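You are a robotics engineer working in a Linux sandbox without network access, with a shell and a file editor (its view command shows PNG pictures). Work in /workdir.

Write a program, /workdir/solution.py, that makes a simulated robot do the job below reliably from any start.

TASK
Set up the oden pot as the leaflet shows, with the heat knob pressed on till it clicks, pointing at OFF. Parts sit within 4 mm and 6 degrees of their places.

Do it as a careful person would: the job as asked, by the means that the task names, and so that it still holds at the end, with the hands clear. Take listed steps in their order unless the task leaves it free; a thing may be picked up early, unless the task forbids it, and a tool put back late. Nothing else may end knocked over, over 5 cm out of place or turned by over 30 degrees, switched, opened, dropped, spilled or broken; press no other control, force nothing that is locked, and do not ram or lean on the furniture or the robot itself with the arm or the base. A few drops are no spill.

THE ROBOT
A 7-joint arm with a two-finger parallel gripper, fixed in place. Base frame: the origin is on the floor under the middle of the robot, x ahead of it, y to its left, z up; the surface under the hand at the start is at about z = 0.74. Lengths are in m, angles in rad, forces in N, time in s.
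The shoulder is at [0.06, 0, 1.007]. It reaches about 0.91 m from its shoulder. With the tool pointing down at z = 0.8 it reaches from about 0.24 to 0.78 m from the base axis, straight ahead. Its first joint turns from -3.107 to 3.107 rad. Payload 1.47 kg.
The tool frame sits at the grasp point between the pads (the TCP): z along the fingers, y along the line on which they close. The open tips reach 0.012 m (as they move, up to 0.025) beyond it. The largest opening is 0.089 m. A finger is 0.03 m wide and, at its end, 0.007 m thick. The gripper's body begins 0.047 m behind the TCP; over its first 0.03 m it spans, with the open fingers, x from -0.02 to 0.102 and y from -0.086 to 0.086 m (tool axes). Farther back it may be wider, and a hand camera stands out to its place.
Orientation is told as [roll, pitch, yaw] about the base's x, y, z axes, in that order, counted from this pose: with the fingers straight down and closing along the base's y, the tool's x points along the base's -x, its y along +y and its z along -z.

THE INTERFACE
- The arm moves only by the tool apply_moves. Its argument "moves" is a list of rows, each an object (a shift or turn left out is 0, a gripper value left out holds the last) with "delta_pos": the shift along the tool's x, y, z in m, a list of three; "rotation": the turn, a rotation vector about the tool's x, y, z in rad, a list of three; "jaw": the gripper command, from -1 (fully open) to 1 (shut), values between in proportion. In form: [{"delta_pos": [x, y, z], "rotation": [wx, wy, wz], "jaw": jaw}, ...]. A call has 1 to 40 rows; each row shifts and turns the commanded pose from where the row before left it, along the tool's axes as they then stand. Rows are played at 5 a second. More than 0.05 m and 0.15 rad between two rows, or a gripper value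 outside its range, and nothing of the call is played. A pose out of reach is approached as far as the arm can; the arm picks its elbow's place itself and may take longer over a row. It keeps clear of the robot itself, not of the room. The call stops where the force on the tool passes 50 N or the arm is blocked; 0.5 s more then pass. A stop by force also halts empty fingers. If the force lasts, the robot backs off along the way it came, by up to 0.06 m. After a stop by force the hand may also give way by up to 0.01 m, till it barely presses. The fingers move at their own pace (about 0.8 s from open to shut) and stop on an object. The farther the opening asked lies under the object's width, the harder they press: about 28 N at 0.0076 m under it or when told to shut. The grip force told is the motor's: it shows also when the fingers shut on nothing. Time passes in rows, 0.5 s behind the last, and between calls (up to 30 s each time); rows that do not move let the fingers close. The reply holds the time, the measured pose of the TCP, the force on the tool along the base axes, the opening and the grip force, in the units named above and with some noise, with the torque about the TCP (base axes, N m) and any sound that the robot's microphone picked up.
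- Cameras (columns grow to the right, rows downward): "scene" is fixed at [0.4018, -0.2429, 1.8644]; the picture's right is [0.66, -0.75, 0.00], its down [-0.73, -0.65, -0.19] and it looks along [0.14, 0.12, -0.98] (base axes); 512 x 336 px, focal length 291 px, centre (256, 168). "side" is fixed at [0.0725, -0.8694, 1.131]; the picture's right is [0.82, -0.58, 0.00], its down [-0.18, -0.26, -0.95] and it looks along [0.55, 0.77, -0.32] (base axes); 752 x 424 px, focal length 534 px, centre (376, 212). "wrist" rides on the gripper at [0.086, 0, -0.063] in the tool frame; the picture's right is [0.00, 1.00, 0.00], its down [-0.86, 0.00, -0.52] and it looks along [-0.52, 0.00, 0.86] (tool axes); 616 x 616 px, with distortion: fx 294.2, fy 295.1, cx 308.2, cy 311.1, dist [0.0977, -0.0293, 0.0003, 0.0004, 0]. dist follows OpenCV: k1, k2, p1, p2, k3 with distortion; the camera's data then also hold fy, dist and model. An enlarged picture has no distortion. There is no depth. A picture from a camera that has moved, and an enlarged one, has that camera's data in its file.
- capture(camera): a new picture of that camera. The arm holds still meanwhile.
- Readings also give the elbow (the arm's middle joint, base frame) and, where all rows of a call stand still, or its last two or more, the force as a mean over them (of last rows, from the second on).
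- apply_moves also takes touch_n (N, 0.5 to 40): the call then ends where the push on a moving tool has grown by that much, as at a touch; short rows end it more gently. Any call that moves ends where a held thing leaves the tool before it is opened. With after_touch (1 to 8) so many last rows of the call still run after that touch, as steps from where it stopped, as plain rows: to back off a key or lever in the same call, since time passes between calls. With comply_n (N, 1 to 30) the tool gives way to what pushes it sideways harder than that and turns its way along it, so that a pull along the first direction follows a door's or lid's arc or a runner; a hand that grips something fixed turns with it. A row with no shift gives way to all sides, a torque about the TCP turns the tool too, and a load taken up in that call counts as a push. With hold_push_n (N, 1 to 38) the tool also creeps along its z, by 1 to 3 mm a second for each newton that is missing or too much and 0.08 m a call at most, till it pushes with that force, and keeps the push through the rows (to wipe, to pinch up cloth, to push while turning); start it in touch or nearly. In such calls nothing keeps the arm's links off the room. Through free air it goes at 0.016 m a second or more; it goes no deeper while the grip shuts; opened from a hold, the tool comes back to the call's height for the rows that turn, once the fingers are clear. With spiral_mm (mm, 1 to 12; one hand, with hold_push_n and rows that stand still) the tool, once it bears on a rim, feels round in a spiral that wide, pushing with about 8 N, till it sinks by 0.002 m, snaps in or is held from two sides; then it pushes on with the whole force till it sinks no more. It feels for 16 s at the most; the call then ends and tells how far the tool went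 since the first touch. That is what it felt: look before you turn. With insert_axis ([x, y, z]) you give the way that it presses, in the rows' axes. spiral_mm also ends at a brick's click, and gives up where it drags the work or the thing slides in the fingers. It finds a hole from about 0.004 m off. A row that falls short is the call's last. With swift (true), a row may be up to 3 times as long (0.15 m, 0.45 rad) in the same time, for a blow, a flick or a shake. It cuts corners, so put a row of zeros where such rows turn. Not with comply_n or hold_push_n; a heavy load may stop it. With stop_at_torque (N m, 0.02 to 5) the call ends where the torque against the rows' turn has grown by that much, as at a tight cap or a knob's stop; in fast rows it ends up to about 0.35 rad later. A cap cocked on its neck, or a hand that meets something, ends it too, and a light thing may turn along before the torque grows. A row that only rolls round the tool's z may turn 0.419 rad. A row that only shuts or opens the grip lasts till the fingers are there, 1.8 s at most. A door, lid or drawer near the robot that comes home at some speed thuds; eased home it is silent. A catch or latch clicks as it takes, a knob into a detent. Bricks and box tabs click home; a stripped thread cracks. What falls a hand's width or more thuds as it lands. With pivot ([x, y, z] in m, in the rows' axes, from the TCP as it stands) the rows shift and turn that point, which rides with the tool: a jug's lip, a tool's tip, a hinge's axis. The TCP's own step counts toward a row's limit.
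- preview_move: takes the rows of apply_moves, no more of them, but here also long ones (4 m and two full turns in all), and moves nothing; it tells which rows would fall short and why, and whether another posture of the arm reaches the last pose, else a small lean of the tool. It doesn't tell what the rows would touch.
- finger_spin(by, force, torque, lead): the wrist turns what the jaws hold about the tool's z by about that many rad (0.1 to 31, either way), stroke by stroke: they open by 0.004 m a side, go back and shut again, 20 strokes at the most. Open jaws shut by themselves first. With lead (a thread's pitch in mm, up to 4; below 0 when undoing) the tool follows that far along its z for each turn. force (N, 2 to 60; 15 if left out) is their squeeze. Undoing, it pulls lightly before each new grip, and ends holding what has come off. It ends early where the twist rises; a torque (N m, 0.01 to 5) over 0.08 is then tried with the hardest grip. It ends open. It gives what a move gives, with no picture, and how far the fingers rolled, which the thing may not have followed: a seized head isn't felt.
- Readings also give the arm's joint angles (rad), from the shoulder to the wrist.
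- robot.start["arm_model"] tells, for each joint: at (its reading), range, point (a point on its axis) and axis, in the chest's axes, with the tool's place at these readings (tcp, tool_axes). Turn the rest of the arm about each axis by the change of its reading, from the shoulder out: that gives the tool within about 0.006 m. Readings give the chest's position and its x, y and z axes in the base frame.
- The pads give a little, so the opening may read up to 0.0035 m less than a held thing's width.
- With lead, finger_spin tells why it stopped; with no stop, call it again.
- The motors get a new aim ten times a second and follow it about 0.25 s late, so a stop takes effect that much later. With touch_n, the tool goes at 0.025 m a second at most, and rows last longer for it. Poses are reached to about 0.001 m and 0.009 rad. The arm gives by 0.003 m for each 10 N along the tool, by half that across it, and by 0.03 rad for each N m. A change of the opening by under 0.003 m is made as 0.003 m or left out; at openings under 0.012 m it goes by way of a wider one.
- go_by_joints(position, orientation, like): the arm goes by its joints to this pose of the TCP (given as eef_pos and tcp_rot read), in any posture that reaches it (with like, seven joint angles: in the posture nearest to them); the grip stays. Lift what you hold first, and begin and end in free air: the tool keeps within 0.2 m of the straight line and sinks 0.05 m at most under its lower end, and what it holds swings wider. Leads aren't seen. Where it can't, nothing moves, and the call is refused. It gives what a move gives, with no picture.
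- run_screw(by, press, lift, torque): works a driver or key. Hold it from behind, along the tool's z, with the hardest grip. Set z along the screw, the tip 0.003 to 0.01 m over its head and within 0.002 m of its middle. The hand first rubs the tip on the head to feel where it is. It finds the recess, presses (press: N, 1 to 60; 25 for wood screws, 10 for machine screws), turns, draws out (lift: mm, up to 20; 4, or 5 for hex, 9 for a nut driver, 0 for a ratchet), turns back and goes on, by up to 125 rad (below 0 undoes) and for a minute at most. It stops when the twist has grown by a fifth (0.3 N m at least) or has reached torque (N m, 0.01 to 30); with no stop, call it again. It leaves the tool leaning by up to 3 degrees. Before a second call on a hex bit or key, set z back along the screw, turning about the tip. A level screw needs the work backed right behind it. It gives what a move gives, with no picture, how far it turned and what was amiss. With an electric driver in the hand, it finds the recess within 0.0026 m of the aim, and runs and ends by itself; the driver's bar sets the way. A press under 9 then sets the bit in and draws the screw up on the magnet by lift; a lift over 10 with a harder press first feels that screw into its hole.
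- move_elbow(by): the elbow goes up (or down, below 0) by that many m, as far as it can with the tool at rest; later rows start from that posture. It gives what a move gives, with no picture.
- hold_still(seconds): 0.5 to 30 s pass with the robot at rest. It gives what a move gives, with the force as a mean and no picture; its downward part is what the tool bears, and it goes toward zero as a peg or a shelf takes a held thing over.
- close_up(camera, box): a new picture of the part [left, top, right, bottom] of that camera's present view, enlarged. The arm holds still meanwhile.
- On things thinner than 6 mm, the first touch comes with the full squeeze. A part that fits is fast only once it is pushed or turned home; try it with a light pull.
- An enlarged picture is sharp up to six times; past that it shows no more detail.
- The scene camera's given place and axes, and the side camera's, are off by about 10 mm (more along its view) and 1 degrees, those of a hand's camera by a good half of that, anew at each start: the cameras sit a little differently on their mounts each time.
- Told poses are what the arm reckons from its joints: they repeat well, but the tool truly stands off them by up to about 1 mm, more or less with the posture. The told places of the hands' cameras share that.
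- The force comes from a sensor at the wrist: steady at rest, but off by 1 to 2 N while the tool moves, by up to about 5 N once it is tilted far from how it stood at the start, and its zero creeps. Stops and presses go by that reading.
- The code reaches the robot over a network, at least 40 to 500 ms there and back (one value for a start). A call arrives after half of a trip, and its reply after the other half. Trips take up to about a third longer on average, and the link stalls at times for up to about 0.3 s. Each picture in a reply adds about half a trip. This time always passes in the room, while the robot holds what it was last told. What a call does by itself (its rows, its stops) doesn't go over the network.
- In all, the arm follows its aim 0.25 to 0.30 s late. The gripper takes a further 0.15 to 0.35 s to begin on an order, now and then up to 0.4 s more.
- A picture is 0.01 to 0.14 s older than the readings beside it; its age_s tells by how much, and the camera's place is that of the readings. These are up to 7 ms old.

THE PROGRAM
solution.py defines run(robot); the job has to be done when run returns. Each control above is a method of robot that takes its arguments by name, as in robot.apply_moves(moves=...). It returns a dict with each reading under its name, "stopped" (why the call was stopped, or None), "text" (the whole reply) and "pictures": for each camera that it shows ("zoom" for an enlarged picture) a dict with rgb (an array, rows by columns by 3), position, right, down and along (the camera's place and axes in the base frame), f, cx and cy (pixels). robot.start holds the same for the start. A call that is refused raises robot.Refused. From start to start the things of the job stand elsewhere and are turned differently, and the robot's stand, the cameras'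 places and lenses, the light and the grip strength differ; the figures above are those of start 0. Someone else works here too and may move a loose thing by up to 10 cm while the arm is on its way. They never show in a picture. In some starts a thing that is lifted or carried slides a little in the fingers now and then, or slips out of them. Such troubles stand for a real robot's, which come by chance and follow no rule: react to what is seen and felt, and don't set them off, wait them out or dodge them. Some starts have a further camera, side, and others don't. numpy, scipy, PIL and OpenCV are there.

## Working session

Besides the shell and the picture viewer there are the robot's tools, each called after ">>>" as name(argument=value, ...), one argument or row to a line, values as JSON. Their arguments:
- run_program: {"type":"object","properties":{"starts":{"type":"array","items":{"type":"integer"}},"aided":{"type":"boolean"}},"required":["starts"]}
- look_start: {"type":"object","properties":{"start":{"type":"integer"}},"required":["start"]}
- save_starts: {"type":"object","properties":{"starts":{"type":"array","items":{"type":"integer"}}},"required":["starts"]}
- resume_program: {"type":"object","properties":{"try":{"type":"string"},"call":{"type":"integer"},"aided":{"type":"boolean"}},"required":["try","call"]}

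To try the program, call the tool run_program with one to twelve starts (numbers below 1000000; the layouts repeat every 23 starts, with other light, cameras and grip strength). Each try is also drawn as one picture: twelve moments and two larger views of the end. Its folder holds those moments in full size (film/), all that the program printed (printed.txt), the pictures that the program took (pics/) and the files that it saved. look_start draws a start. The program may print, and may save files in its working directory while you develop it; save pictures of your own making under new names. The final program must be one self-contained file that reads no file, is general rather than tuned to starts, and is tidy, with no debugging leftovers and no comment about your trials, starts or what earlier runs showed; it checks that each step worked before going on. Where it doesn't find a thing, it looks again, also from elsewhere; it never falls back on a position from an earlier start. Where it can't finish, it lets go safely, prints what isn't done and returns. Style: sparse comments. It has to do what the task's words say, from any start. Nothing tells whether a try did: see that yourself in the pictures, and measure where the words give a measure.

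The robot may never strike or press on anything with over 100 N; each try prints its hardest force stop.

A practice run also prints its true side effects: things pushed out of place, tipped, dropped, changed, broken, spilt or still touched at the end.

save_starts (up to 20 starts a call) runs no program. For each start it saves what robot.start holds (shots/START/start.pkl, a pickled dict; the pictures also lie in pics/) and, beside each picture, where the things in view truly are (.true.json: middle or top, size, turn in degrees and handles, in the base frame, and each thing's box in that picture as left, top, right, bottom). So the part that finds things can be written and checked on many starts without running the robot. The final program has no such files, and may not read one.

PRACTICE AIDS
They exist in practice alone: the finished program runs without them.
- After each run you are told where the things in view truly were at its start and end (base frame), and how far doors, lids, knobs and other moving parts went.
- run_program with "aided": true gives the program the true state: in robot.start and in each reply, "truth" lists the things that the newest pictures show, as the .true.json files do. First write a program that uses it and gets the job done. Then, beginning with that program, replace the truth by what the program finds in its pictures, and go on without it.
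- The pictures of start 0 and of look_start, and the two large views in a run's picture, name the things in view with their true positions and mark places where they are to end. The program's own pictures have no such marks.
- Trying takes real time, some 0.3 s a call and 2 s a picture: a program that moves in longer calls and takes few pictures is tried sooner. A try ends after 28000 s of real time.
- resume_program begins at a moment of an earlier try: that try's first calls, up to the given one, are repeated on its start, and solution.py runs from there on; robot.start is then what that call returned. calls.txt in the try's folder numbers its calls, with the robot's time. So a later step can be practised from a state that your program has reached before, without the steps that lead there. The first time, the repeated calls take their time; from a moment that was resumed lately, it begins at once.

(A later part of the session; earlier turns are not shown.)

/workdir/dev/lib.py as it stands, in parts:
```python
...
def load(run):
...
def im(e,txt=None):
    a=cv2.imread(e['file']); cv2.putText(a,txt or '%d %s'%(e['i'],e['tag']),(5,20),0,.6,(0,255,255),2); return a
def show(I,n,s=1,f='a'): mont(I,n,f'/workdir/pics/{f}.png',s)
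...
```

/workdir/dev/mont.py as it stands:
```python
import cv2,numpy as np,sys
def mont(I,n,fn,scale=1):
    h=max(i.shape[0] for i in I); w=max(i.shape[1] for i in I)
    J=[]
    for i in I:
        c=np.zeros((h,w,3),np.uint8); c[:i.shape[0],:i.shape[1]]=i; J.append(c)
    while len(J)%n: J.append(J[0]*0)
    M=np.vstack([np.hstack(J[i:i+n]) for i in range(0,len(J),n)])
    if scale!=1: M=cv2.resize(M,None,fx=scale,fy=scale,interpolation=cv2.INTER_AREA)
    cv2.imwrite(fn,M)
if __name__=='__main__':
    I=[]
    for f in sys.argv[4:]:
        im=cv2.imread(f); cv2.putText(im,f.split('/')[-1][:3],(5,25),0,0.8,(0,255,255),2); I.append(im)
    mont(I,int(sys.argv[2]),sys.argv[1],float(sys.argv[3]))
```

```bash
cd /workdir/dev && cat src/c_arm.py src/d_view.py
```

```text
# ---------------------------------------------------------------- the arm

def tip_reach(width):
    """How far the fingertips stand beyond the TCP at an opening."""
    return np.interp(width / MM, [0, 12, 34, 50, 70, 89], [24.7, 25.3, 24.8, 23.1, 18.9, 12.5]) * MM


def finger_solids(width):
    half, tip = width / MM / 2, tip_reach(width) / MM
    levels = [(7, tip), (12, tip - 33), (42, -47)]
    rims = [oblong(-15, 15, half, half + thick, z) for thick, z in levels]
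    return [Solid(a * [1, side, 1], b * [1, side, 1]) for side in (1, -1) for a, b in zip(rims, rims[1:])]


PALM = np.vstack([solid.skin(0.015) for solid in (box(-25, 25, -86, 86, -85, -47), box(0, 104, -30, 30, -95, -45),
                                                  drum(48, 48, -270, -85))])
BALL = unit(np.array([p for p in product(np.linspace(-1, 1, 7), repeat=3) if max(map(abs, p)) == 1 and p[2] <= 0]))


class Arm:
    def __init__(self, robot):
        self.robot = robot
        start, model = robot.start, robot.start['arm_model']
        chest = frame(start['chest position'], np.array(start['chest axes']).T)
        self.zero, self.limits = np.array(model['at']), np.array(model['range'])
        self.pivots, self.axes = apply(chest, model['point']), unit(np.array(model['axis']) @ chest[:3, :3].T)
        self.tool = chest @ frame(model['tcp'], Rotation.from_matrix(np.array(model['tool_axes']).T).as_matrix())
        self.read(start)
        self.aim = self.pose

    def forward(self, joints):
        R, shift, pivots, axes = np.eye(3), np.zeros(3), [], []
        for pivot, axis, angle in zip(self.pivots, self.axes, joints - self.zero):
            pivots.append(R @ pivot + shift)
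            axes.append(R @ axis)
            R = R @ turn(axis * angle)
            shift = pivots[-1] - R @ pivot
        return frame(shift, R) @ self.tool, np.array(pivots), np.array(axes)

    def solve(self, T):
        """Joint angles for a pose with the elbow up, or None where it is too near the arm's limits."""
        _, azimuth, _, _, _, heading = to_polar(T)
        joints = np.array([azimuth, 0.3, 0, 1.4, 0, 1.3, -heading])
        for _ in range(25):
            now, pivots, axes = self.forward(joints)
            error = np.r_[T[:3, 3] - now[:3, 3], cv2.Rodrigues(T[:3, :3] @ now[:3, :3].T)[0].ravel()]
            if np.abs(error).max() < 1e-4:
                inside = np.all(joints > self.limits[:, 0] + 0.1) and np.all(joints < self.limits[:, 1] - 0.1)
                return joints if inside and joints[3] > 0.66 and joints[5] > 0.12 and abs(joints[6]) < 2.7 else None
            jacobian = np.vstack([np.cross(axes, now[:3, 3] - pivots).T, axes.T])
            jacobian[:, 2] = 0
            step = jacobian.T @ np.linalg.solve(jacobian @ jacobian.T + 1e-5 * np.eye(6), error)
            joints += step * min(1, 0.4 / np.abs(step).max())
            joints[3] = max(joints[3], 0.5)
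        return None

    def within_reach(self, T):
        """The pose, leaned outward as far as it takes to reach it."""
        state = to_polar(T)
        for lean in np.arange(0, 1.0, 0.04):
            leaned = from_polar(state - [0, 0, 0, 0, lean, 0])
            if self.solve(leaned) is not None:
                return leaned
        raise Trouble('a pose is out of reach')

    def link_points(self, joints):
        pivots = self.forward(joints)[1]
        wrist, elbow = pivots[5], pivots[3]
        return np.vstack([wrist + 0.075 * BALL] + [wrist + s * (elbow - wrist) + 0.06 * BALL for s in (0.25, 0.5)])

    def read(self, reply):
        R = Rotation.from_euler('xyz', reply['tcp_rot']).as_matrix() @ np.diag([-1.0, 1, -1])
        self.reply, self.pose, self.width = reply, frame(reply['eef_pos'], R), reply['width']
        return reply

    def jump(self, T):
        """Goes to a pose by the joints, which also sets the posture right."""
        joints = self.solve(T)
        angles = Rotation.from_matrix(T[:3, :3] @ np.diag([-1.0, 1, -1])).as_euler('xyz')
        try:
            reply = self.robot.go_by_joints(position=T[:3, 3].tolist(), orientation=angles.tolist(),
                                            like=None if joints is None else joints.tolist())
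        except self.robot.Refused:
            return False
        self.read(reply)
        self.aim = self.pose if reply['stopped'] else T
        return not reply['stopped']

    def play(self, poses, **options):
        """Runs through the poses, a row each; tells why it was stopped, if it was."""
        for first in range(0, len(poses), 40):
            batch = [self.aim] + list(poses[first:first + 40])
            steps = [inverse(a) @ b for a, b in zip(batch, batch[1:])]
            rows = [{'delta_pos': step[:3, 3].tolist(), 'rotation': rotvec(step).tolist()} for step in steps]
            stopped = self.read(self.robot.apply_moves(moves=rows, **options))['stopped']
            self.aim = batch[-1]
            if stopped:
                kept = np.linalg.norm(rotvec(inverse(self.aim) @ self.pose)) < 0.012
                self.aim = frame(self.pose[:3, 3], (self.aim if kept else self.pose)[:3, :3])
                return stopped
        return None

    def line(self, T, pace=0.02, **options):
        shift, twist = T[:3, 3] - self.aim[:3, 3], rotvec(inverse(self.aim) @ T)
        count = int(max(np.linalg.norm(shift) / pace, np.linalg.norm(twist) / 0.07)) + 1
        shares = np.arange(1, count + 1) / count
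        return self.play([frame(self.aim[:3, 3] + s * shift, self.aim[:3, :3] @ turn(s * twist)) for s in shares], **options)

    def settle(self, T):
        """Goes to a nearby pose and takes out any drift between the aim and the measured pose."""
        for _ in range(3):
            stopped = self.line(T)
            error = inverse(T) @ self.pose
            if stopped or (np.linalg.norm(error[:3, 3]) < 0.001 and np.linalg.norm(rotvec(error)) < 0.01):
                return stopped
            self.aim = self.pose
        return None

    def set_opening(self, width):
        self.read(self.robot.apply_moves(moves=[{'jaw': float(np.clip(1 - width / 0.0445, -1, 1))}, {}]))
        return self.width

    def feel(self):
        reply = self.read(self.robot.hold_still(seconds=0.5))
        return np.array(reply['mean force']), np.array(reply['ft_torque'])


def spread(states, pace):
    """Rows through polar waypoints, easing off at each one."""
    poses = []
    for a, b in zip(states, states[1:]):
        change = b - a
        length = max(np.linalg.norm(change[:3] * [1, max(a[0], b[0]), 1]) / pace,
                     (abs(change[1] + change[5]) + np.linalg.norm(change[3:5]) + 0.5 * abs(change[1])) / (2.8 * pace))
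        if length > 0.01:
            weights = np.ones(int(length) + 2)
            weights[[0, -1]] = 0.5
            poses += [from_polar(a + share * change) for share in np.cumsum(weights) / weights.sum()]
    return poses


# ---------------------------------------------------------------- pictures

CAMERA = frame((0.0862, 0, -0.0637), np.array([[0, 1, 0], [-0.8556, 0, -0.5177], [-0.5177, 0, 0.8556]]).T)
BINS = 8


def nudge(step):
    return frame(step[:3], turn(step[3:]))


class View:
    """A picture of the hand camera. The mount correction is shared by all views and changes in place."""

    def __init__(self, picture, mount, tool, width):
        self.mount, self.tool, self.width = mount, tool, width
        axes = np.array([picture['right'], picture['down'], picture['along']]).T
        self.told = frame(picture['position'], Rotation.from_matrix(axes).as_matrix())
        self.lens = np.array([[picture['f'], 0, picture['cx'] - 0.5],
                              [0, picture.get('fy', picture['f']), picture['cy'] - 0.5], [0, 0, 1]])
        self.rgb = np.ascontiguousarray(picture['rgb'])
        if picture.get('dist') is not None:
            bent, self.lens = self.lens, self.lens @ np.diag([1.06, 1.06, 1])
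            maps = cv2.initUndistortRectifyMap(bent, np.array(picture['dist'], float), None, self.lens,
                                               self.rgb.shape[1::-1], cv2.CV_32FC1)
            self.rgb = cv2.remap(self.rgb, *maps, cv2.INTER_CUBIC, borderMode=cv2.BORDER_REPLICATE)
        self.size = np.array(self.rgb.shape[1::-1])
        self.image = cv2.GaussianBlur(np.sqrt(self.rgb.astype(np.float32) + 8), (0, 0), 0.8)

    def camera(self):
        return self.told @ nudge(self.mount)

    def matrix(self):
        return self.lens @ inverse(self.camera())[:3]

    def project(self, points):
        matrix = self.matrix()
        pixels = points @ matrix[:, :3].T + matrix[:, 3]
        return pixels[..., :2] / np.maximum(pixels[..., 2:], 0.01)

    def shown(self, kind, pose, others):
        """The edge points of a thing that nothing hides in this picture."""
        eye = self.camera()[:3, 3]
        edges = kind.edges[facing(kind.edges, apply(inverse(pose), eye))]
        pixels = self.project(apply(pose, edges[:, :3]))
        edges = edges[((pixels > 6) & (pixels < self.size - 6)).all(1)]
        covers = [(pose, kind.solids, -0.001), (self.tool, finger_solids(self.width), 0.001)]
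        for place, solids, margin in covers + [(other.pose, other.kind.solids, 0.0005) for other in others]:
            there, points = apply(inverse(place), eye), apply(inverse(place) @ pose, edges[:, :3])
            edges = edges[~np.any([solid.hides(there, points, margin) for solid in solids], axis=0)]
        return edges

    def trace(self, edges, pose, span):
        """Seeks each edge across its course. Gives the planes of sight through the finds, and their contrast."""
        points = apply(pose, edges[:, :3])
        pixels = self.project(points)
        course = unit(self.project(points + 1e-4 * edges[:, 3:6] @ pose[:3, :3].T) - pixels)
        across = course[:, ::-1] * [1, -1]
        reach = np.clip(span * self.lens[0, 0] / apply(inverse(self.camera()), points)[:, 2], 1.5, 24)[:, None]
        steps = np.arange(-np.ceil(reach.max()) - 2, np.ceil(reach.max()) + 2.1, 0.5)
        grid = (pixels[:, None, None] + steps[:, None, None] * across[:, None, None]
                + np.arange(-2, 3)[:, None] * course[:, None, None]).astype(np.float32).reshape(len(points), -1, 2)
        profile = cv2.remap(self.image, grid[..., 0], grid[..., 1], cv2.INTER_LINEAR, borderMode=cv2.BORDER_REPLICATE)
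        profile = profile.reshape(len(points), -1, 5, 3).mean(2)
        slope = np.linalg.norm(profile[:, 2:] - profile[:, :-2], axis=2)
        left, middle, right, steps = slope[:, :-2], slope[:, 1:-1], slope[:, 2:], steps[2:-2]
        merit = ((middle >= left) & (middle > right)) * middle / (middle + 1) * np.exp(-(steps / reach) ** 2) * (abs(steps) <= reach)
        best = np.arange(len(points)), merit.argmax(1)
        offset = steps[best[1]] + 0.25 * (left - right)[best] / np.minimum((left - 2 * middle + right)[best], -1e-6)
        lines = np.c_[across, -(across * pixels).sum(1) - offset]
        return unit(lines @ self.lens), middle[best] * (merit[best] > 0)


Sight = namedtuple('Sight', 'view points planes contrast')


def sights_of(kind, pose, views, others, span):
    shown = [(view, view.shown(kind, pose, others)) for view in views]
    return [Sight(view, edges[:, :3], *view.trace(edges, pose, span)) for view, edges in shown if len(edges) > 5]


def misses(sight, pose):
    """How far the model's points lie from the edges found, and how far they may."""
    local = apply(inverse(sight.view.camera()) @ pose, sight.points)
    return (local * sight.planes).sum(1), 0.0002 + 0.5 * local[:, 2] / sight.view.lens[0, 0], local


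def adjust(pose, sights, prior, freedom, span, mount_freedom=None):
    """Moves a pose onto the edges found. freedom is a frame and the six spreads of the prior in it."""
    axes, spreads = freedom
    for _ in range(5):
        away = inverse(axes) @ pose @ inverse(prior) @ axes
        weights = 1 / np.r_[spreads, np.full(6, 1e-9) if mount_freedom is None else mount_freedom] ** 2
        normal = np.diag(weights)
        pull = -weights * np.r_[away[:3, 3], rotvec(away), sights[0].view.mount * (mount_freedom is not None)]
        for sight in sights:
            miss, noise, local = misses(sight, pose)
            to_axes = inverse(axes) @ sight.view.camera()
            planes = sight.planes @ to_axes[:3, :3].T
            slopes = np.c_[planes, np.cross(apply(to_axes, local), planes), -sight.planes, np.cross(sight.planes, local)]
            trust = np.clip(sight.contrast / 0.5 - 0.3, 0, 1) / (1 + (miss / (0.6 * noise + 0.2 * span)) ** 2) ** 2
            trust *= min(1, 40 / len(miss)) / noise ** 2
            normal += slopes.T @ (trust[:, None] * slopes)
            pull -= slopes.T @ (trust * miss)
        step = np.linalg.solve(normal, pull)
        pose = axes @ nudge(step[:6]) @ inverse(axes) @ pose
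        if mount_freedom is not None:
            sights[0].view.mount += step[6:]
    return pose


def fit(kind, pose, views, others, freedom, prior=None, spans=(0.003, 0.002, 0.0012, 0.0008), mount_freedom=None):
    """The pose that best matches the edges, and the share of the visible edges that it explains."""
    prior = pose if prior is None else prior
    for span in spans:
        sights = sights_of(kind, pose, views, others, span)
        if not sights:
            return pose, 0.0
        pose = adjust(pose, sights, prior, freedom, span, mount_freedom)
    hits = [(abs(miss) < 1.5 * noise) & (sight.contrast > 0.3) for sight in sights for miss, noise, _ in [misses(sight, pose)]]
    return pose, np.concatenate(hits).sum() / (sum(map(len, hits)) + 10)
```

```bash
cd /workdir/dev && cat src/e_plan.py src/g_job.py
```

```text
# ---------------------------------------------------------------- planning

class Relief:
    """The height of everything on the table, swollen by a margin."""
    CELL, ORIGIN, SHAPE = 0.002, np.array([-0.3, -1.0]), (1000, 750)

    def __init__(self, things, margin):
        self.margin = margin
        self.heights = np.full(self.SHAPE, TABLE, np.float32)
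        bodies = [apply(thing.pose, solid.corners) for thing in things for solid in thing.kind.solids]
        for corners in sorted(bodies, key=lambda c: c[:, 2].max()):
            hull = cv2.convexHull(np.round((corners[:, :2] - self.ORIGIN) / self.CELL).astype(np.int32))
            cv2.fillConvexPoly(self.heights, hull, float(corners[:, 2].max()))
        size = 2 * int(round(margin / self.CELL)) + 1
        self.heights = cv2.dilate(self.heights, cv2.getStructuringElement(cv2.MORPH_ELLIPSE, (size, size)))

    def gap(self, points):
        """The least height of the points over what lies under them."""
        cells = np.clip(np.round((points[:, :2] - self.ORIGIN) / self.CELL).astype(int), 0, np.array(self.SHAPE[::-1]) - 1)
        return (points[:, 2] - self.heights[cells[:, 1], cells[:, 0]]).min()


Grasp = namedtuple('Grasp', 'cost grip tool hold')  # hold: the thing's pose in the tool's frame


def grasp_in(grip, heading, tilt, roll):
    """The tool's pose in the thing's frame; a tilt raises the camera's side."""
    R = about_z(heading) @ turn([roll, 0, 0]) @ turn([0, -tilt, 0]) @ DOWN
    corner = np.array([grip.x, grip.y, grip.floor]) * MM - about_z(heading)[:, 0] * 0.015 * np.cos(tilt) ** 2
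    corner += about_z(heading)[:, 1] * 0.012 * roll
    return frame(corner + R @ [0.015, 0, -tip_reach(grip.width * MM)], R)


def grasps(thing, rough):
    """Ways to take a thing, the most natural first."""
    kind, found = thing.kind, []
    level = upright(*thing.pose[:3, 3], yaw_of(thing.pose))
    outward = to_polar(level @ frame(R=DOWN))[1] - yaw_of(level)
    tilts = np.arange(0, 1.05, 0.1) if rough else np.arange(0, 0.45, 0.1)
    for grip in kind.grips:
        if grip.rough and not rough:
            continue
        round_one = grip.across is None
        headings = outward + np.arange(24) * PI / 12 if round_one else grip.across + np.array([PI, -PI]) / 2
        skews = np.linspace(-grip.slack, grip.slack, 7) if grip.slack else [0.0]
        for heading, tilt, roll, skew in product(headings, tilts, kind.rolls, skews):
            swing = abs(wrap(heading + skew - outward))
            if swing > 2.7 or (tilt > 0 and swing > 1.6):
                continue
            pivot = frame(np.array([grip.x, grip.y, 0]) * MM)
            tool = level @ pivot @ frame(R=about_z(skew)) @ inverse(pivot) @ grasp_in(grip, heading, tilt, roll)
            cost = 2 * tilt + 6 * abs(roll) + abs(skew) + abs(grip.x) / 60 + 0.03 * swing ** 3 + 0.5 * grip.rough
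            found.append(Grasp(cost, grip, tool, inverse(grasp_in(grip, heading, tilt, 0.0))))
    return sorted(found, key=lambda grasp: grasp.cost)


class Planner:
    """Checks hand poses against the things round one thing."""

    def __init__(self, arm, others):
        self.arm, self.fingers = arm, {}
        self.tight, self.roomy = Relief(others, 0.002), Relief(others, 0.01)

    def strain(self, tool, grip):
        """What it costs to have the hand at a pose, opening and closing; None where it cannot be there."""
        if grip not in self.fingers:
            self.fingers[grip] = np.vstack([solid.skin(0.005) for width in (grip.width, grip.opening)
                                            for solid in finger_solids(width * MM)])
        fingers = apply(tool, self.fingers[grip])
        if self.tight.gap(fingers) < 0.001 or self.roomy.gap(apply(tool, PALM)) < 0.005:
            return None
        joints = self.arm.solve(tool)
        if joints is None or self.arm.solve(shifted(tool, z=0.015)) is None:
            return None
        if self.roomy.gap(self.arm.link_points(joints)) < 0.005:
            return None
        return 0.03 * abs(joints[6]) ** 3 + 0.3 * (self.roomy.gap(fingers) < 0.001)

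    def transfer(self, thing, places, rough=False, limit=np.inf):
        """The best grasp and the place among those given that it can bring the thing to."""
        best = (limit, None, None)
        for grasp in grasps(thing, rough):
            if grasp.cost >= best[0]:
                break
            pick = self.strain(grasp.tool, grasp.grip)
            if pick is None:
                continue
            for place in places(grasp):
                put = self.strain(place @ inverse(grasp.hold), grasp.grip)
                if put is not None and grasp.cost + pick + put < best[0]:
                    best = (grasp.cost + pick + put, grasp, place)
        return best[1:]


def variants(kind, pose):
    """The poses that count as the same for a thing of this kind."""
    return [pose @ frame(R=about_z(a)) for a in np.arange(0, 2 * PI - 0.01, kind.period or PI / 6)]


# ---------------------------------------------------------------- the job

class Job:
    def __init__(self, robot):
        self.robot, self.arm, self.mount = robot, Arm(robot), np.zeros(6)
        self.heater, self.stand = Thing(HEATER), Thing(STAND)
        self.parts = [Thing(kind) for kind in (KNOB, PAN, LONG, SHORT, SHORT, BASKET, PIERCED, PLAIN, WARMER, MUSTARD)]
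        self.knob, self.pan, self.pierced = self.parts[0], self.parts[1], self.parts[6]
        self.held, self.grasp = None, None

    def around(self, *left_out):
        things = [self.heater, self.stand] + self.parts
        return [thing for thing in things if thing.pose is not None and thing not in left_out]

    # ---- moving

    def hand_points(self):
        points = [PALM] + [solid.skin(0.012) for solid in finger_solids(self.arm.width)]
        return np.vstack(points + ([apply(self.grasp.hold, self.held.kind.skin)] if self.held else []))

    def travel(self, goal):
        """Rises, crosses over everything near the robot, and comes down on the goal."""
        arm, relief, points = self.arm, Relief(self.around(self.held), 0.025), self.hand_points()
        start, end = to_polar(arm.aim), to_polar(goal)
        height = min(start[2], end[2])
        for _ in range(6):
            first, last = [state if state[2] >= height else to_polar(arm.within_reach(from_polar(np.r_[state[:2], height, state[3:]])))
                           for state in (start, end)]
            middle = [first, last]
            if abs(first[1] - last[1]) > 0.25 or abs(first[5] - last[5]) > 0.6:
                middle[1:1] = [np.r_[0.6, state[1:3], state[3:5] / 2, state[5]] for state in (first, last) if state[0] > 0.63]
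            gaps = [relief.gap(apply(T, points)) for T in [from_polar(first)] + spread(middle, 0.03)]
            for joints in [arm.solve(from_polar(state)) for state in middle]:
                gaps += [] if joints is None else [relief.gap(arm.link_points(joints))]
            if min(gaps) > 0.018:
                break
            height += 0.021 - min(gaps)
        stopped = arm.play(spread([start] + middle + [end], 0.032 if self.held else 0.046)) or arm.settle(goal)
        if stopped:
            raise Trouble(stopped)

    def viewpoint(self, point, distance, heading, slant=0.3, side=0.0):
        """A free tool pose that has a point in view: slant is the line of sight's angle to the fingers."""
        relief, points = Relief(self.around(self.held), 0.025), self.hand_points()
        sight = unit(np.array([-np.tan(slant), np.tan(side), 1]))
        azimuth = to_polar(frame(point, DOWN))[1]
        for more, lean in product((0, 0.05, 0.1, 0.16), (0, 0.1, -0.1, 0.2, -0.2, 0.3, 0.45, 0.6, 0.75, 0.9)):
            R = from_polar([0, azimuth, 0, 0, -lean, np.clip(heading, -2.3, 2.3)])[:3, :3]
            T = frame(point - R @ (CAMERA[:3, 3] + (distance + more) * sight), R)
            if 0.23 < to_polar(T)[0] < 0.7 + 0.05 * lean and relief.gap(apply(T, points)) > 0.025:
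                joints = self.arm.solve(T)
                if joints is not None and joints[3] > 0.85 and joints[5] > 0.25:
                    return T
        raise Trouble('there is no place to look from')

    # ---- looking

    def capture(self):
        return View(self.robot.capture(camera='wrist')['pictures']['wrist'], self.mount, self.arm.pose, self.arm.width)

    def enlarge(self, view, points):
        pixels = view.project(points)
        low, high = pixels.min(0).clip(0, view.size), pixels.max(0).clip(0, view.size)
        half = np.clip((high - low).max() / 2 + 15, 60, view.size.min() / 2)
        middle = ((low + high) / 2).clip(half, view.size - half)
        reply = self.robot.close_up(camera='wrist', box=[int(v) for v in np.r_[middle - half, middle + half]])
        return View(reply['pictures']['zoom'], self.mount, view.tool, view.width)

    def look_at(self, thing, heading, slant=0.3):
        kind = thing.kind
        point = apply(thing.pose, [0, 0, kind.height * 0.8])
        self.travel(self.viewpoint(point, max(0.17, 2.1 * kind.radius), heading, slant))
        view = self.capture()
        return [view, self.enlarge(view, apply(thing.pose, kind.skin))]

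    def survey(self):
        views = []
        for azimuth in (0.6, -0.1, -0.8):
            T = from_polar([0.5, azimuth, TABLE + 0.44, 0, -0.45, 0])
            if views or not self.arm.jump(T):
                self.travel(T)
            views.append(self.capture())
        self.recognise(views)

    def calibrate(self):
        views = []
        middle = apply(self.heater.pose, [0, 0, 0.06])
        for heading, distance, slant, side in ((-2.0, 0.3, 0.3, 0), (-1.0, 0.4, 0.1, 0.45), (0, 0.25, 0.55, 0), (0, 0.42, 0.3, -0.5),
                                               (1.0, 0.4, 0.0, 0), (2.0, 0.3, 0.3, 0)):
            self.travel(self.viewpoint(middle, distance, heading, slant, side))
            view = self.capture()
            views += [view, self.enlarge(view, apply(self.heater.pose, HEATER.skin))]
        self.fit_mount(views)

    def square_heading(self, thing):
        """The heading nearest to outward from which a thing's long side lies across the picture."""
        return wrap(yaw_of(thing.pose) + PI / 2 - to_polar(thing.pose @ frame(R=DOWN))[1], PI)

    def check_pot(self, thing=None):
        views = self.look_at(self.heater, self.square_heading(self.heater))
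        if thing:
            views.append(self.enlarge(views[0], apply(thing.pose, thing.kind.skin)))
        for each in [self.heater] + [self.pan] * self.pan.placed + [thing] * bool(thing):
            self.measure(each, views)

    # ---- places

    def place_of(self, thing):
        heater, kind = self.heater.pose, thing.kind
        if kind in (KNOB, PAN, MUSTARD):
            spot = {KNOB: (119, -45, 71), PAN: (-31, 0, 24), MUSTARD: (119, 42, 70)}[kind]
            return heater @ frame(np.array(spot) * MM)
        if kind is WARMER:
            return upright(*apply(self.pierced.pose, np.array([-16.3, 39.3, 0]) * MM)[:2], TABLE + 27.5 * MM)
        pan = upright(*self.pan.pose[:2, 3], TABLE + 24 * MM, yaw_of(heater) + wrap(yaw_of(self.pan.pose) - yaw_of(heater), PI))
        if kind is SHORT:
            return pan @ upright((36 if thing is self.parts[3] else -36) * MM, 0, 3.5 * MM, PI / 2)
        spot = {LONG: (0, 0, 3.5), BASKET: (72.3, -39.4, 3.5), PIERCED: (-55.8, 0, 65), PLAIN: (55.8, 0, 65)}[kind]
        return pan @ frame(np.array(spot) * MM)

    def sits(self, thing):
        error = inverse(self.place_of(thing)) @ thing.pose
        turned = abs(wrap(yaw_of(error), thing.kind.period)) if thing.kind.period else 0
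        return np.linalg.norm(error[:3, 3]) < 0.003 and turned < 0.06 and tilt_of(error) < 0.06

    def free_places(self, thing, planner):
        """Where on the table a grasp could set a thing down, so that it is easy to take from there."""
        relief = Relief(self.around(thing), thing.kind.radius + 0.03)
        spots = [from_polar([radius, azimuth, TABLE, 0, 0, 0])[:3, 3]
                 for radius in np.arange(0.36, 0.66, 0.03) for azimuth in np.arange(-1.0, 1.0, 0.06)]
        spots = [spot for spot in spots if relief.gap(spot[None]) > -0.001 and self.bare(spot, thing.kind.radius)]
        spots.sort(key=lambda spot: np.linalg.norm(spot - thing.pose[:3, 3]))
        goals = variants(thing.kind, self.place_of(thing))

        def places(grasp):
            here = grasp.tool @ grasp.hold
            for spot, twist in product(spots[:40], (0, 0.7, -0.7)):
                swing = to_polar(frame(spot, DOWN))[1] - to_polar(grasp.tool)[1]
                place = upright(*spot, yaw_of(here) + swing + twist)
                if planner.strain(place @ inverse(grasp.hold), grasp.grip) is not None:
                    if planner.transfer(Thing(thing.kind, place), lambda _: goals, limit=0.8)[0]:
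                        return [place]
            return []
        return places

    # ---- handling

    def plan(self, thing):
        planner = Planner(self.arm, self.around(thing))
        goals = variants(thing.kind, self.place_of(thing))
        grasp, place = planner.transfer(thing, lambda _: goals)
        if grasp:
            return grasp, place, True
        grasp, place = planner.transfer(thing, self.free_places(thing, planner), rough=True)
        if grasp:
            return grasp, place, False
        raise Trouble('the hand cannot take it where it lies')

    def pick(self, thing, grasp):
        arm, grip = self.arm, grasp.grip
        arm.set_opening(grip.opening * MM)
        above = arm.within_reach(shifted(grasp.tool, z=thing.kind.height - grip.floor * MM + 0.025))
        self.travel(above)
        self.confirm(thing, 'above')
        if arm.line(shifted(grasp.tool, z=0.002), pace=0.01, touch_n=6):
            raise Trouble('the fingers met something on the way down')
        arm.settle(grasp.tool)
        if abs(arm.set_opening(0) - grip.width * MM) > max(0.002, 0.1 * grip.width * MM):
            raise Trouble('the fingers did not close on it as they should')
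        self.held, self.grasp = thing, grasp
        stopped = arm.line(shifted(grasp.tool, z=0.015), pace=0.006)
        if stopped:
            raise Trouble(stopped)
        self.confirm(thing, 'lifted')

    def put(self, thing, place):
        arm = self.arm
        tool = place @ inverse(self.grasp.hold)
        lift = 0.012 - Relief(self.around(thing), 0.01).gap(apply(place, thing.kind.skin))
        self.travel(shifted(tool, z=lift))
        self.confirm(thing, 'over')
        self.rest = arm.feel()
        stopped = arm.line(shifted(tool, z=-0.004), pace=0.01, touch_n=4)
        height = arm.pose[2, 3] - tool[2, 3]
        print('   put', thing.kind.name, 'height %.1f' % (height / MM), stopped and stopped[:70], arm.reply['force'], arm.reply.get('heard'))
        self.confirm(thing, 'in')
        thing.pose = arm.pose @ self.grasp.hold
        self.let_go()

    def let_go(self):
        arm = self.arm
        arm.set_opening(self.grasp.grip.opening * MM)
        self.held = None
        gap = Relief(self.around(), 0.01).gap(apply(arm.aim, self.hand_points()))
        arm.line(arm.within_reach(shifted(arm.aim, z=max(0.0, 0.012 - gap))), pace=0.015)

    def press_knob(self):
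        arm = self.arm
        top = apply(self.place_of(self.knob), [0, 0, 0.0195])
        arm.set_opening(0)
        T = frame(top + [0, 0, tip_reach(0)], from_polar(to_polar(arm.aim) * [1, 1, 1, 0, 0, 1])[:3, :3])
        self.travel(shifted(T, z=0.015))
        rest = arm.feel()[0]
        arm.line(shifted(T, z=-0.004), pace=0.005, touch_n=4)
        push, heard = np.zeros(3), None
        for _ in range(25):
            step = np.r_[np.clip(push[:2] * 1e-4, -0.002, 0.002), -np.clip((47 - push[2]) * 2.5e-4, 0.0007, 0.004)]
            stopped = arm.play([shifted(arm.aim, *step)] * 3)
            push, heard = np.array(arm.reply['force']) - rest, arm.reply.get('heard')
            print('   press', push, heard, stopped, (arm.pose[:3, 3] - T[:3, 3]) / MM)
            if heard or stopped or push[2] > 46:
                break
        arm.line(shifted(T, z=0.03), pace=0.008)
        return bool(heard)

    def install(self, thing):
        for _ in range(4):
            try:
                grasp = self.plan(thing)[0]
                self.measure(thing, self.look_at(thing, to_polar(grasp.tool)[5]))
                grasp, place, final = self.plan(thing)
                print(thing.kind.name, 'final' if final else 'fetch', grasp.grip, to_polar(grasp.tool).round(2), to_polar(place @ inverse(grasp.hold)).round(2))
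                self.pick(thing, grasp)
                self.put(thing, place)
                if final:
                    if thing is self.knob:
                        self.press_knob()
                    self.check_pot(thing)
                    if self.sits(thing):
                        thing.placed = True
                        return True
                    print('   does not sit')
            except Trouble as trouble:
                print(f'{thing.kind.name}: {trouble}')
                self.confirm(thing, 'trouble')
                if self.grasp:
                    self.let_go()
                self.arm.set_opening(0.089)
                self.survey()
        return False


def run(robot):
    job = Job(robot)
    job.survey()
    job.calibrate()
    for thing in job.parts:
        if not job.install(thing):
            print('not done', thing.kind.name)
            break
```

```bash
cd /workdir/dev && cat src/z_aid.py src/y_truth.py src/zz_run.py lib.py t3.py; ls ../runs ../shots ../shots/0 ../shots/0/pics
```

```text
# ================= dev harness
import pickle, time, traceback
np.set_printoptions(precision=2, suppress=True, linewidth=200)
LOG, TRUTH, TAG = [], {}, ['']
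class Spy:
    def __init__(s, robot):
        s.r, s.start, s.Refused, s.n, s.last = robot, robot.start, robot.Refused, 0, None
    def __getattr__(s, name):
        def call(**k):
            r = getattr(s.r, name)(**k); s.n += 1
            e = {a: b for a, b in r.items() if a not in ('pictures', 'text')}
            e.update(n=s.n, call=name, tag=TAG[0])
            if r.get('heard') or (r.get('stopped') and 'as much as was asked' not in r['stopped']): print('   !!', s.n, name, r.get('heard'), r.get('stopped'))
            if r.get('pictures'):
                cam, p = list(r['pictures'].items())[0]
                e.update(cam=cam, pic={a: b for a, b in p.items() if a != 'rgb'}, arm=s.last)
                if name == 'capture' and 'truth' in r: TRUTH['now'] = r['truth']
            if 'eef_pos' in r: s.last = {a: r[a] for a in ('eef_pos', 'tcp_rot', 'width', 'joint angles')}
            LOG.append(e)
            return r
        return call
def true_poses(kind, truth=None):
    out = []
    for t in truth or TRUTH['now']:
        if t['name'].endswith(kind.name):
            z = t['centre'][2] - t['size'][2] / 2
            if abs(z - TABLE - kind.foot) < .002: z = TABLE + kind.foot
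            out.append((upright(*t['centre'][:2], z, np.radians(t['yaw'])), t))
    return out


def _recognise(self, views):
    T = {}
    for e in [e for e in LOG if e['call'] == 'capture'][-len(views):]:
        for t in e['truth']: T[t['name'], tuple(t['centre'])] = t
    for th in [self.heater, self.stand] + self.parts:
        if th.placed: continue
        c = sorted(true_poses(th.kind, list(T.values())), key=lambda c: -np.hypot(*c[0][:2, 3]))
        if th.kind is SHORT: c = [x for x in c if not any(o.placed and o.kind is SHORT and np.linalg.norm(o.pose[:2,3]-x[0][:2,3])<.01 for o in self.parts)]; th.pose = c[0 if th is self.parts[3] else -1][0]
        elif c: th.pose = c[0][0]
        else: print('not seen', th.kind.name)
def _measure(self, thing, views):
    LOG[-1].setdefault('measure', []).append(thing.kind.name)
    c = true_poses(thing.kind)
    if not c: raise Trouble('not seen')
    T, t = min(c, key=lambda c: np.linalg.norm(c[0][:3, 3] - thing.pose[:3, 3]))
    d = np.linalg.norm(T[:3, 3] - thing.pose[:3, 3])
    if d > .003 or t['tilt'] > 4: print('   MOVED', thing.kind.name, (T[:3, 3] - thing.pose[:3, 3]) / MM, t['yaw'], t['tilt'])
    thing.pose = T
def _confirm(self, thing, tag):
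    TAG[0] = tag + ':' + thing.kind.name
    v = self.capture()
    if self.held:
        P = self.arm.pose @ self.grasp.hold; LOG[-1]['hold'] = self.grasp.hold
        if tag in ('lifted', 'over'): self.enlarge(v, apply(P, thing.kind.skin))
    else: P = thing.pose
    TAG[0] = ''
    c = true_poses(thing.kind)
    if not c: print('   ', tag, 'not seen'); return
    T, t = min(c, key=lambda c: np.linalg.norm(c[0][:3, 3] - P[:3, 3]))
    d = self.arm.pose[:3, :3].T @ (np.array(t['centre']) - apply(P, [0, 0, t['size'][2] / 2])) / MM
    dy = np.degrees(wrap(yaw_of(T) - yaw_of(P), thing.kind.period or 1e-6))
    print('   ', tag, 'off(tool)', d.round(1), 'yaw %.1f tilt %d (%.0f)' % (dy, t['tilt'], np.degrees(tilt_of(P))), 'w', self.arm.width, 'q3', self.arm.reply['joint angles'][2], '<<<<' if np.abs(d).max() > 2 or abs(dy) > 2 or abs(t['tilt']-np.degrees(tilt_of(P)))>2.5 and tag!='above' else '')
    if tag == 'above' and np.abs(d).max() > 4: thing.pose = T; raise Trouble('moved')
Job.recognise, Job.measure, Job.confirm = _recognise, _measure, _confirm
Job.fit_mount = lambda s, v: None
Job.bare = lambda s, spot, r: spot[0] > .25 + r and abs(spot[1]) < .55
_run = run
def run(robot):
    import contextlib, io
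    t0 = time.time(); c0 = time.process_time(); out = io.StringIO()
    with contextlib.redirect_stdout(out):
        try: _run(Spy(robot))
        except Exception: print('CRASH', traceback.format_exc()[-1200:])
    pickle.dump(LOG, open('log.pkl', 'wb')); open('dev.txt', 'w').write(out.getvalue())
    print('real %.0f cpu %.0f calls %d' % (time.time() - t0, time.process_time() - c0, len(LOG)), 'CRASH' * ('CRASH' in out.getvalue()))
import pickle,glob,os,sys,types,json,time
import cv2,numpy as np
sys.path.insert(0,'/workdir/dev')
from mont import mont
SRC=[f for f in sorted(os.listdir('/workdir/dev/src')) if f[0] in 'abcdefg' and f.endswith('.py')]+['z_aid.py']
for f in SRC: exec(compile(open('/workdir/dev/src/'+f).read(),f,'exec'))
def load(run):
    d='/workdir/runs/'+run; L=pickle.load(open(d+'/log.pkl','rb'))
    F=sorted([f for f in glob.glob(d+'/pics/*.png') if not os.path.basename(f).startswith('000')],key=lambda f:int(os.path.basename(f).split('_')[0]))
    P=[e for e in L if 'pic' in e]; F=F[-len(P):]; assert len(P)==len(F),(len(P),len(F))
    last=None
    for i,(e,f) in enumerate(zip(P,F)):
        e['file']=f; e['i']=i
        if e['call']=='capture': last=e
        elif 'truth' in last: e['truth']=last['truth']
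        if 'hold' in last: e['hold']=last['hold']
    return P
def tool_of(a): return frame(a['eef_pos'],Rotation.from_euler('xyz',a['tcp_rot']).as_matrix()@np.diag([-1.,1,-1]))
def view(e,mount):
    p=dict(e['pic'],rgb=cv2.imread(e['file'])[:,:,::-1].copy()); return View(p,mount,tool_of(e['arm']),e['arm']['width'])
def im(e,txt=None):
    a=cv2.imread(e['file']); cv2.putText(a,txt or '%d %s'%(e['i'],e['tag']),(5,20),0,.6,(0,255,255),2); return a
def show(I,n,s=1,f='a'): mont(I,n,f'/workdir/pics/{f}.png',s)
KINDS=[HEATER,STAND,KNOB,PAN,LONG,SHORT,BASKET,PIERCED,PLAIN,WARMER,MUSTARD]
def resting(pose,z=1e-5,tilt=1e-5): return pose,np.array([.02,.02,z,tilt,tilt,.3])
def draw(v,kind,pose,others=(),img=None,col=(0,255,0)):
    img=v.rgb[:,:,::-1].copy() if img is None else img
    for u in v.project(apply(pose,v.shown(kind,pose,others)[:,:3])): cv2.circle(img,(int(u[0]*16),int(u[1]*16)),18,col,-1,cv2.LINE_AA,4)
    return img
def rectify(v,T,x0,x1,z0,z1,res,y=0,ax=(0,2)):
    a,b=np.meshgrid(np.arange(x0,x1,res)+res/2,np.arange(z1,z0,-res)-res/2); X=np.full(a.shape+(3,),float(y)); X[...,ax[0]]=a; X[...,ax[1]]=b
    u=v.project(apply(T,X*MM)).astype(np.float32); im=cv2.remap(v.rgb,u[...,0],u[...,1],cv2.INTER_LINEAR)[:,:,::-1].copy()
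    for x in range(int(np.ceil(x0/10))*10,int(x1),10):
        cv2.line(im,(int((x-x0)/res),0),(int((x-x0)/res),6),(0,255,255),1); cv2.putText(im,str(x),(int((x-x0)/res)-8,16),0,.33,(0,255,255),1)
    for z in range(int(np.ceil(z0/10))*10,int(z1),10):
        cv2.line(im,(0,int((z1-z)/res)),(6,int((z1-z)/res)),(0,255,255),1); cv2.putText(im,str(z),(8,int((z1-z)/res)+4),0,.33,(0,255,255),1)
    return im
from lib import *
np.set_printoptions(precision=2,suppress=True)
cals={}
for run in ['012_start0']+['013_start%d'%i for i in (1,2,3,4,5,7,8,11)]:
    P=load(run); mount=np.zeros(6); V=[view(e,mount) for e in P[3:15]]; H=true_poses(HEATER,P[3]['truth'])[0][0]; t0=time.time()
    T,q=fit(HEATER,H,V[::2],[],resting(H),spans=(.02,.015,.01,.007,.005,.003),mount_freedom=[.007]*3+[.012]*3)
    T,q=fit(HEATER,T,V[1::2],[],resting(H),spans=(.003,.002,.001,.001),mount_freedom=[.007]*3+[.012]*3)
    cals[run]=mount.copy(); e=inverse(H)@T
    print(run,mount*1000,'q %.2f'%q,e[:3,3]/MM,'%.2f'%np.degrees(yaw_of(e)),'%.1fs'%(time.time()-t0))
    print('     per view',*[np.r_[(inverse(T)@a)[:3,3]/MM,np.degrees(yaw_of(inverse(T)@a))].round(1) for v in V[1::2] for a in [fit(HEATER,T,[v],[],resting(T,.01),spans=(.002,.001))[0]]])
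pickle.dump(cals,open('cals.pkl','wb'))
../runs:
003_start0
004_start0
005_start21
006_start14
007_start14
008_start14
009_start14
010_start14
011_start14
012_start0
013_start1
013_start11
013_start2
013_start3
013_start4
013_start5
013_start7
013_start8

../shots:
0
1
10
11
12
13
14
15
16
17
18
19
2
20
21
22
3
4
5
6
7
8
9

../shots/0:
pics
start.pkl

../shots/0/pics:
000_scene.json
000_scene.png
000_scene.true.json
000_side.json
000_side.png
000_side.true.json
000_wrist.json
000_wrist.png
000_wrist.true.json
```

```bash
cd /workdir/dev && rm -f ../pics/a.png && cat > t4.py <<'E'
from lib import *
I=[]
for run in ['012_start0','013_start5','013_start11']:
    P=load(run); I+=[im(e) for e in P[:3]]
show(I,3,1)
E
python t4.py; cat mont.py
```

```text
import cv2,numpy as np,sys
def mont(I,n,fn,scale=1):
    h=max(i.shape[0] for i in I); w=max(i.shape[1] for i in I)
    J=[]
    for i in I:
        c=np.zeros((h,w,3),np.uint8); c[:i.shape[0],:i.shape[1]]=i; J.append(c)
    while len(J)%n: J.append(J[0]*0)
    M=np.vstack([np.hstack(J[i:i+n]) for i in range(0,len(J),n)])
    if scale!=1: M=cv2.resize(M,None,fx=scale,fy=scale,interpolation=cv2.INTER_AREA)
    cv2.imwrite(fn,M)
if __name__=='__main__':
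    I=[]
    for f in sys.argv[4:]:
        im=cv2.imread(f); cv2.putText(im,f.split('/')[-1][:3],(5,25),0,0.8,(0,255,255),2); I.append(im)
    mont(I,int(sys.argv[2]),sys.argv[1],float(sys.argv[3]))
```

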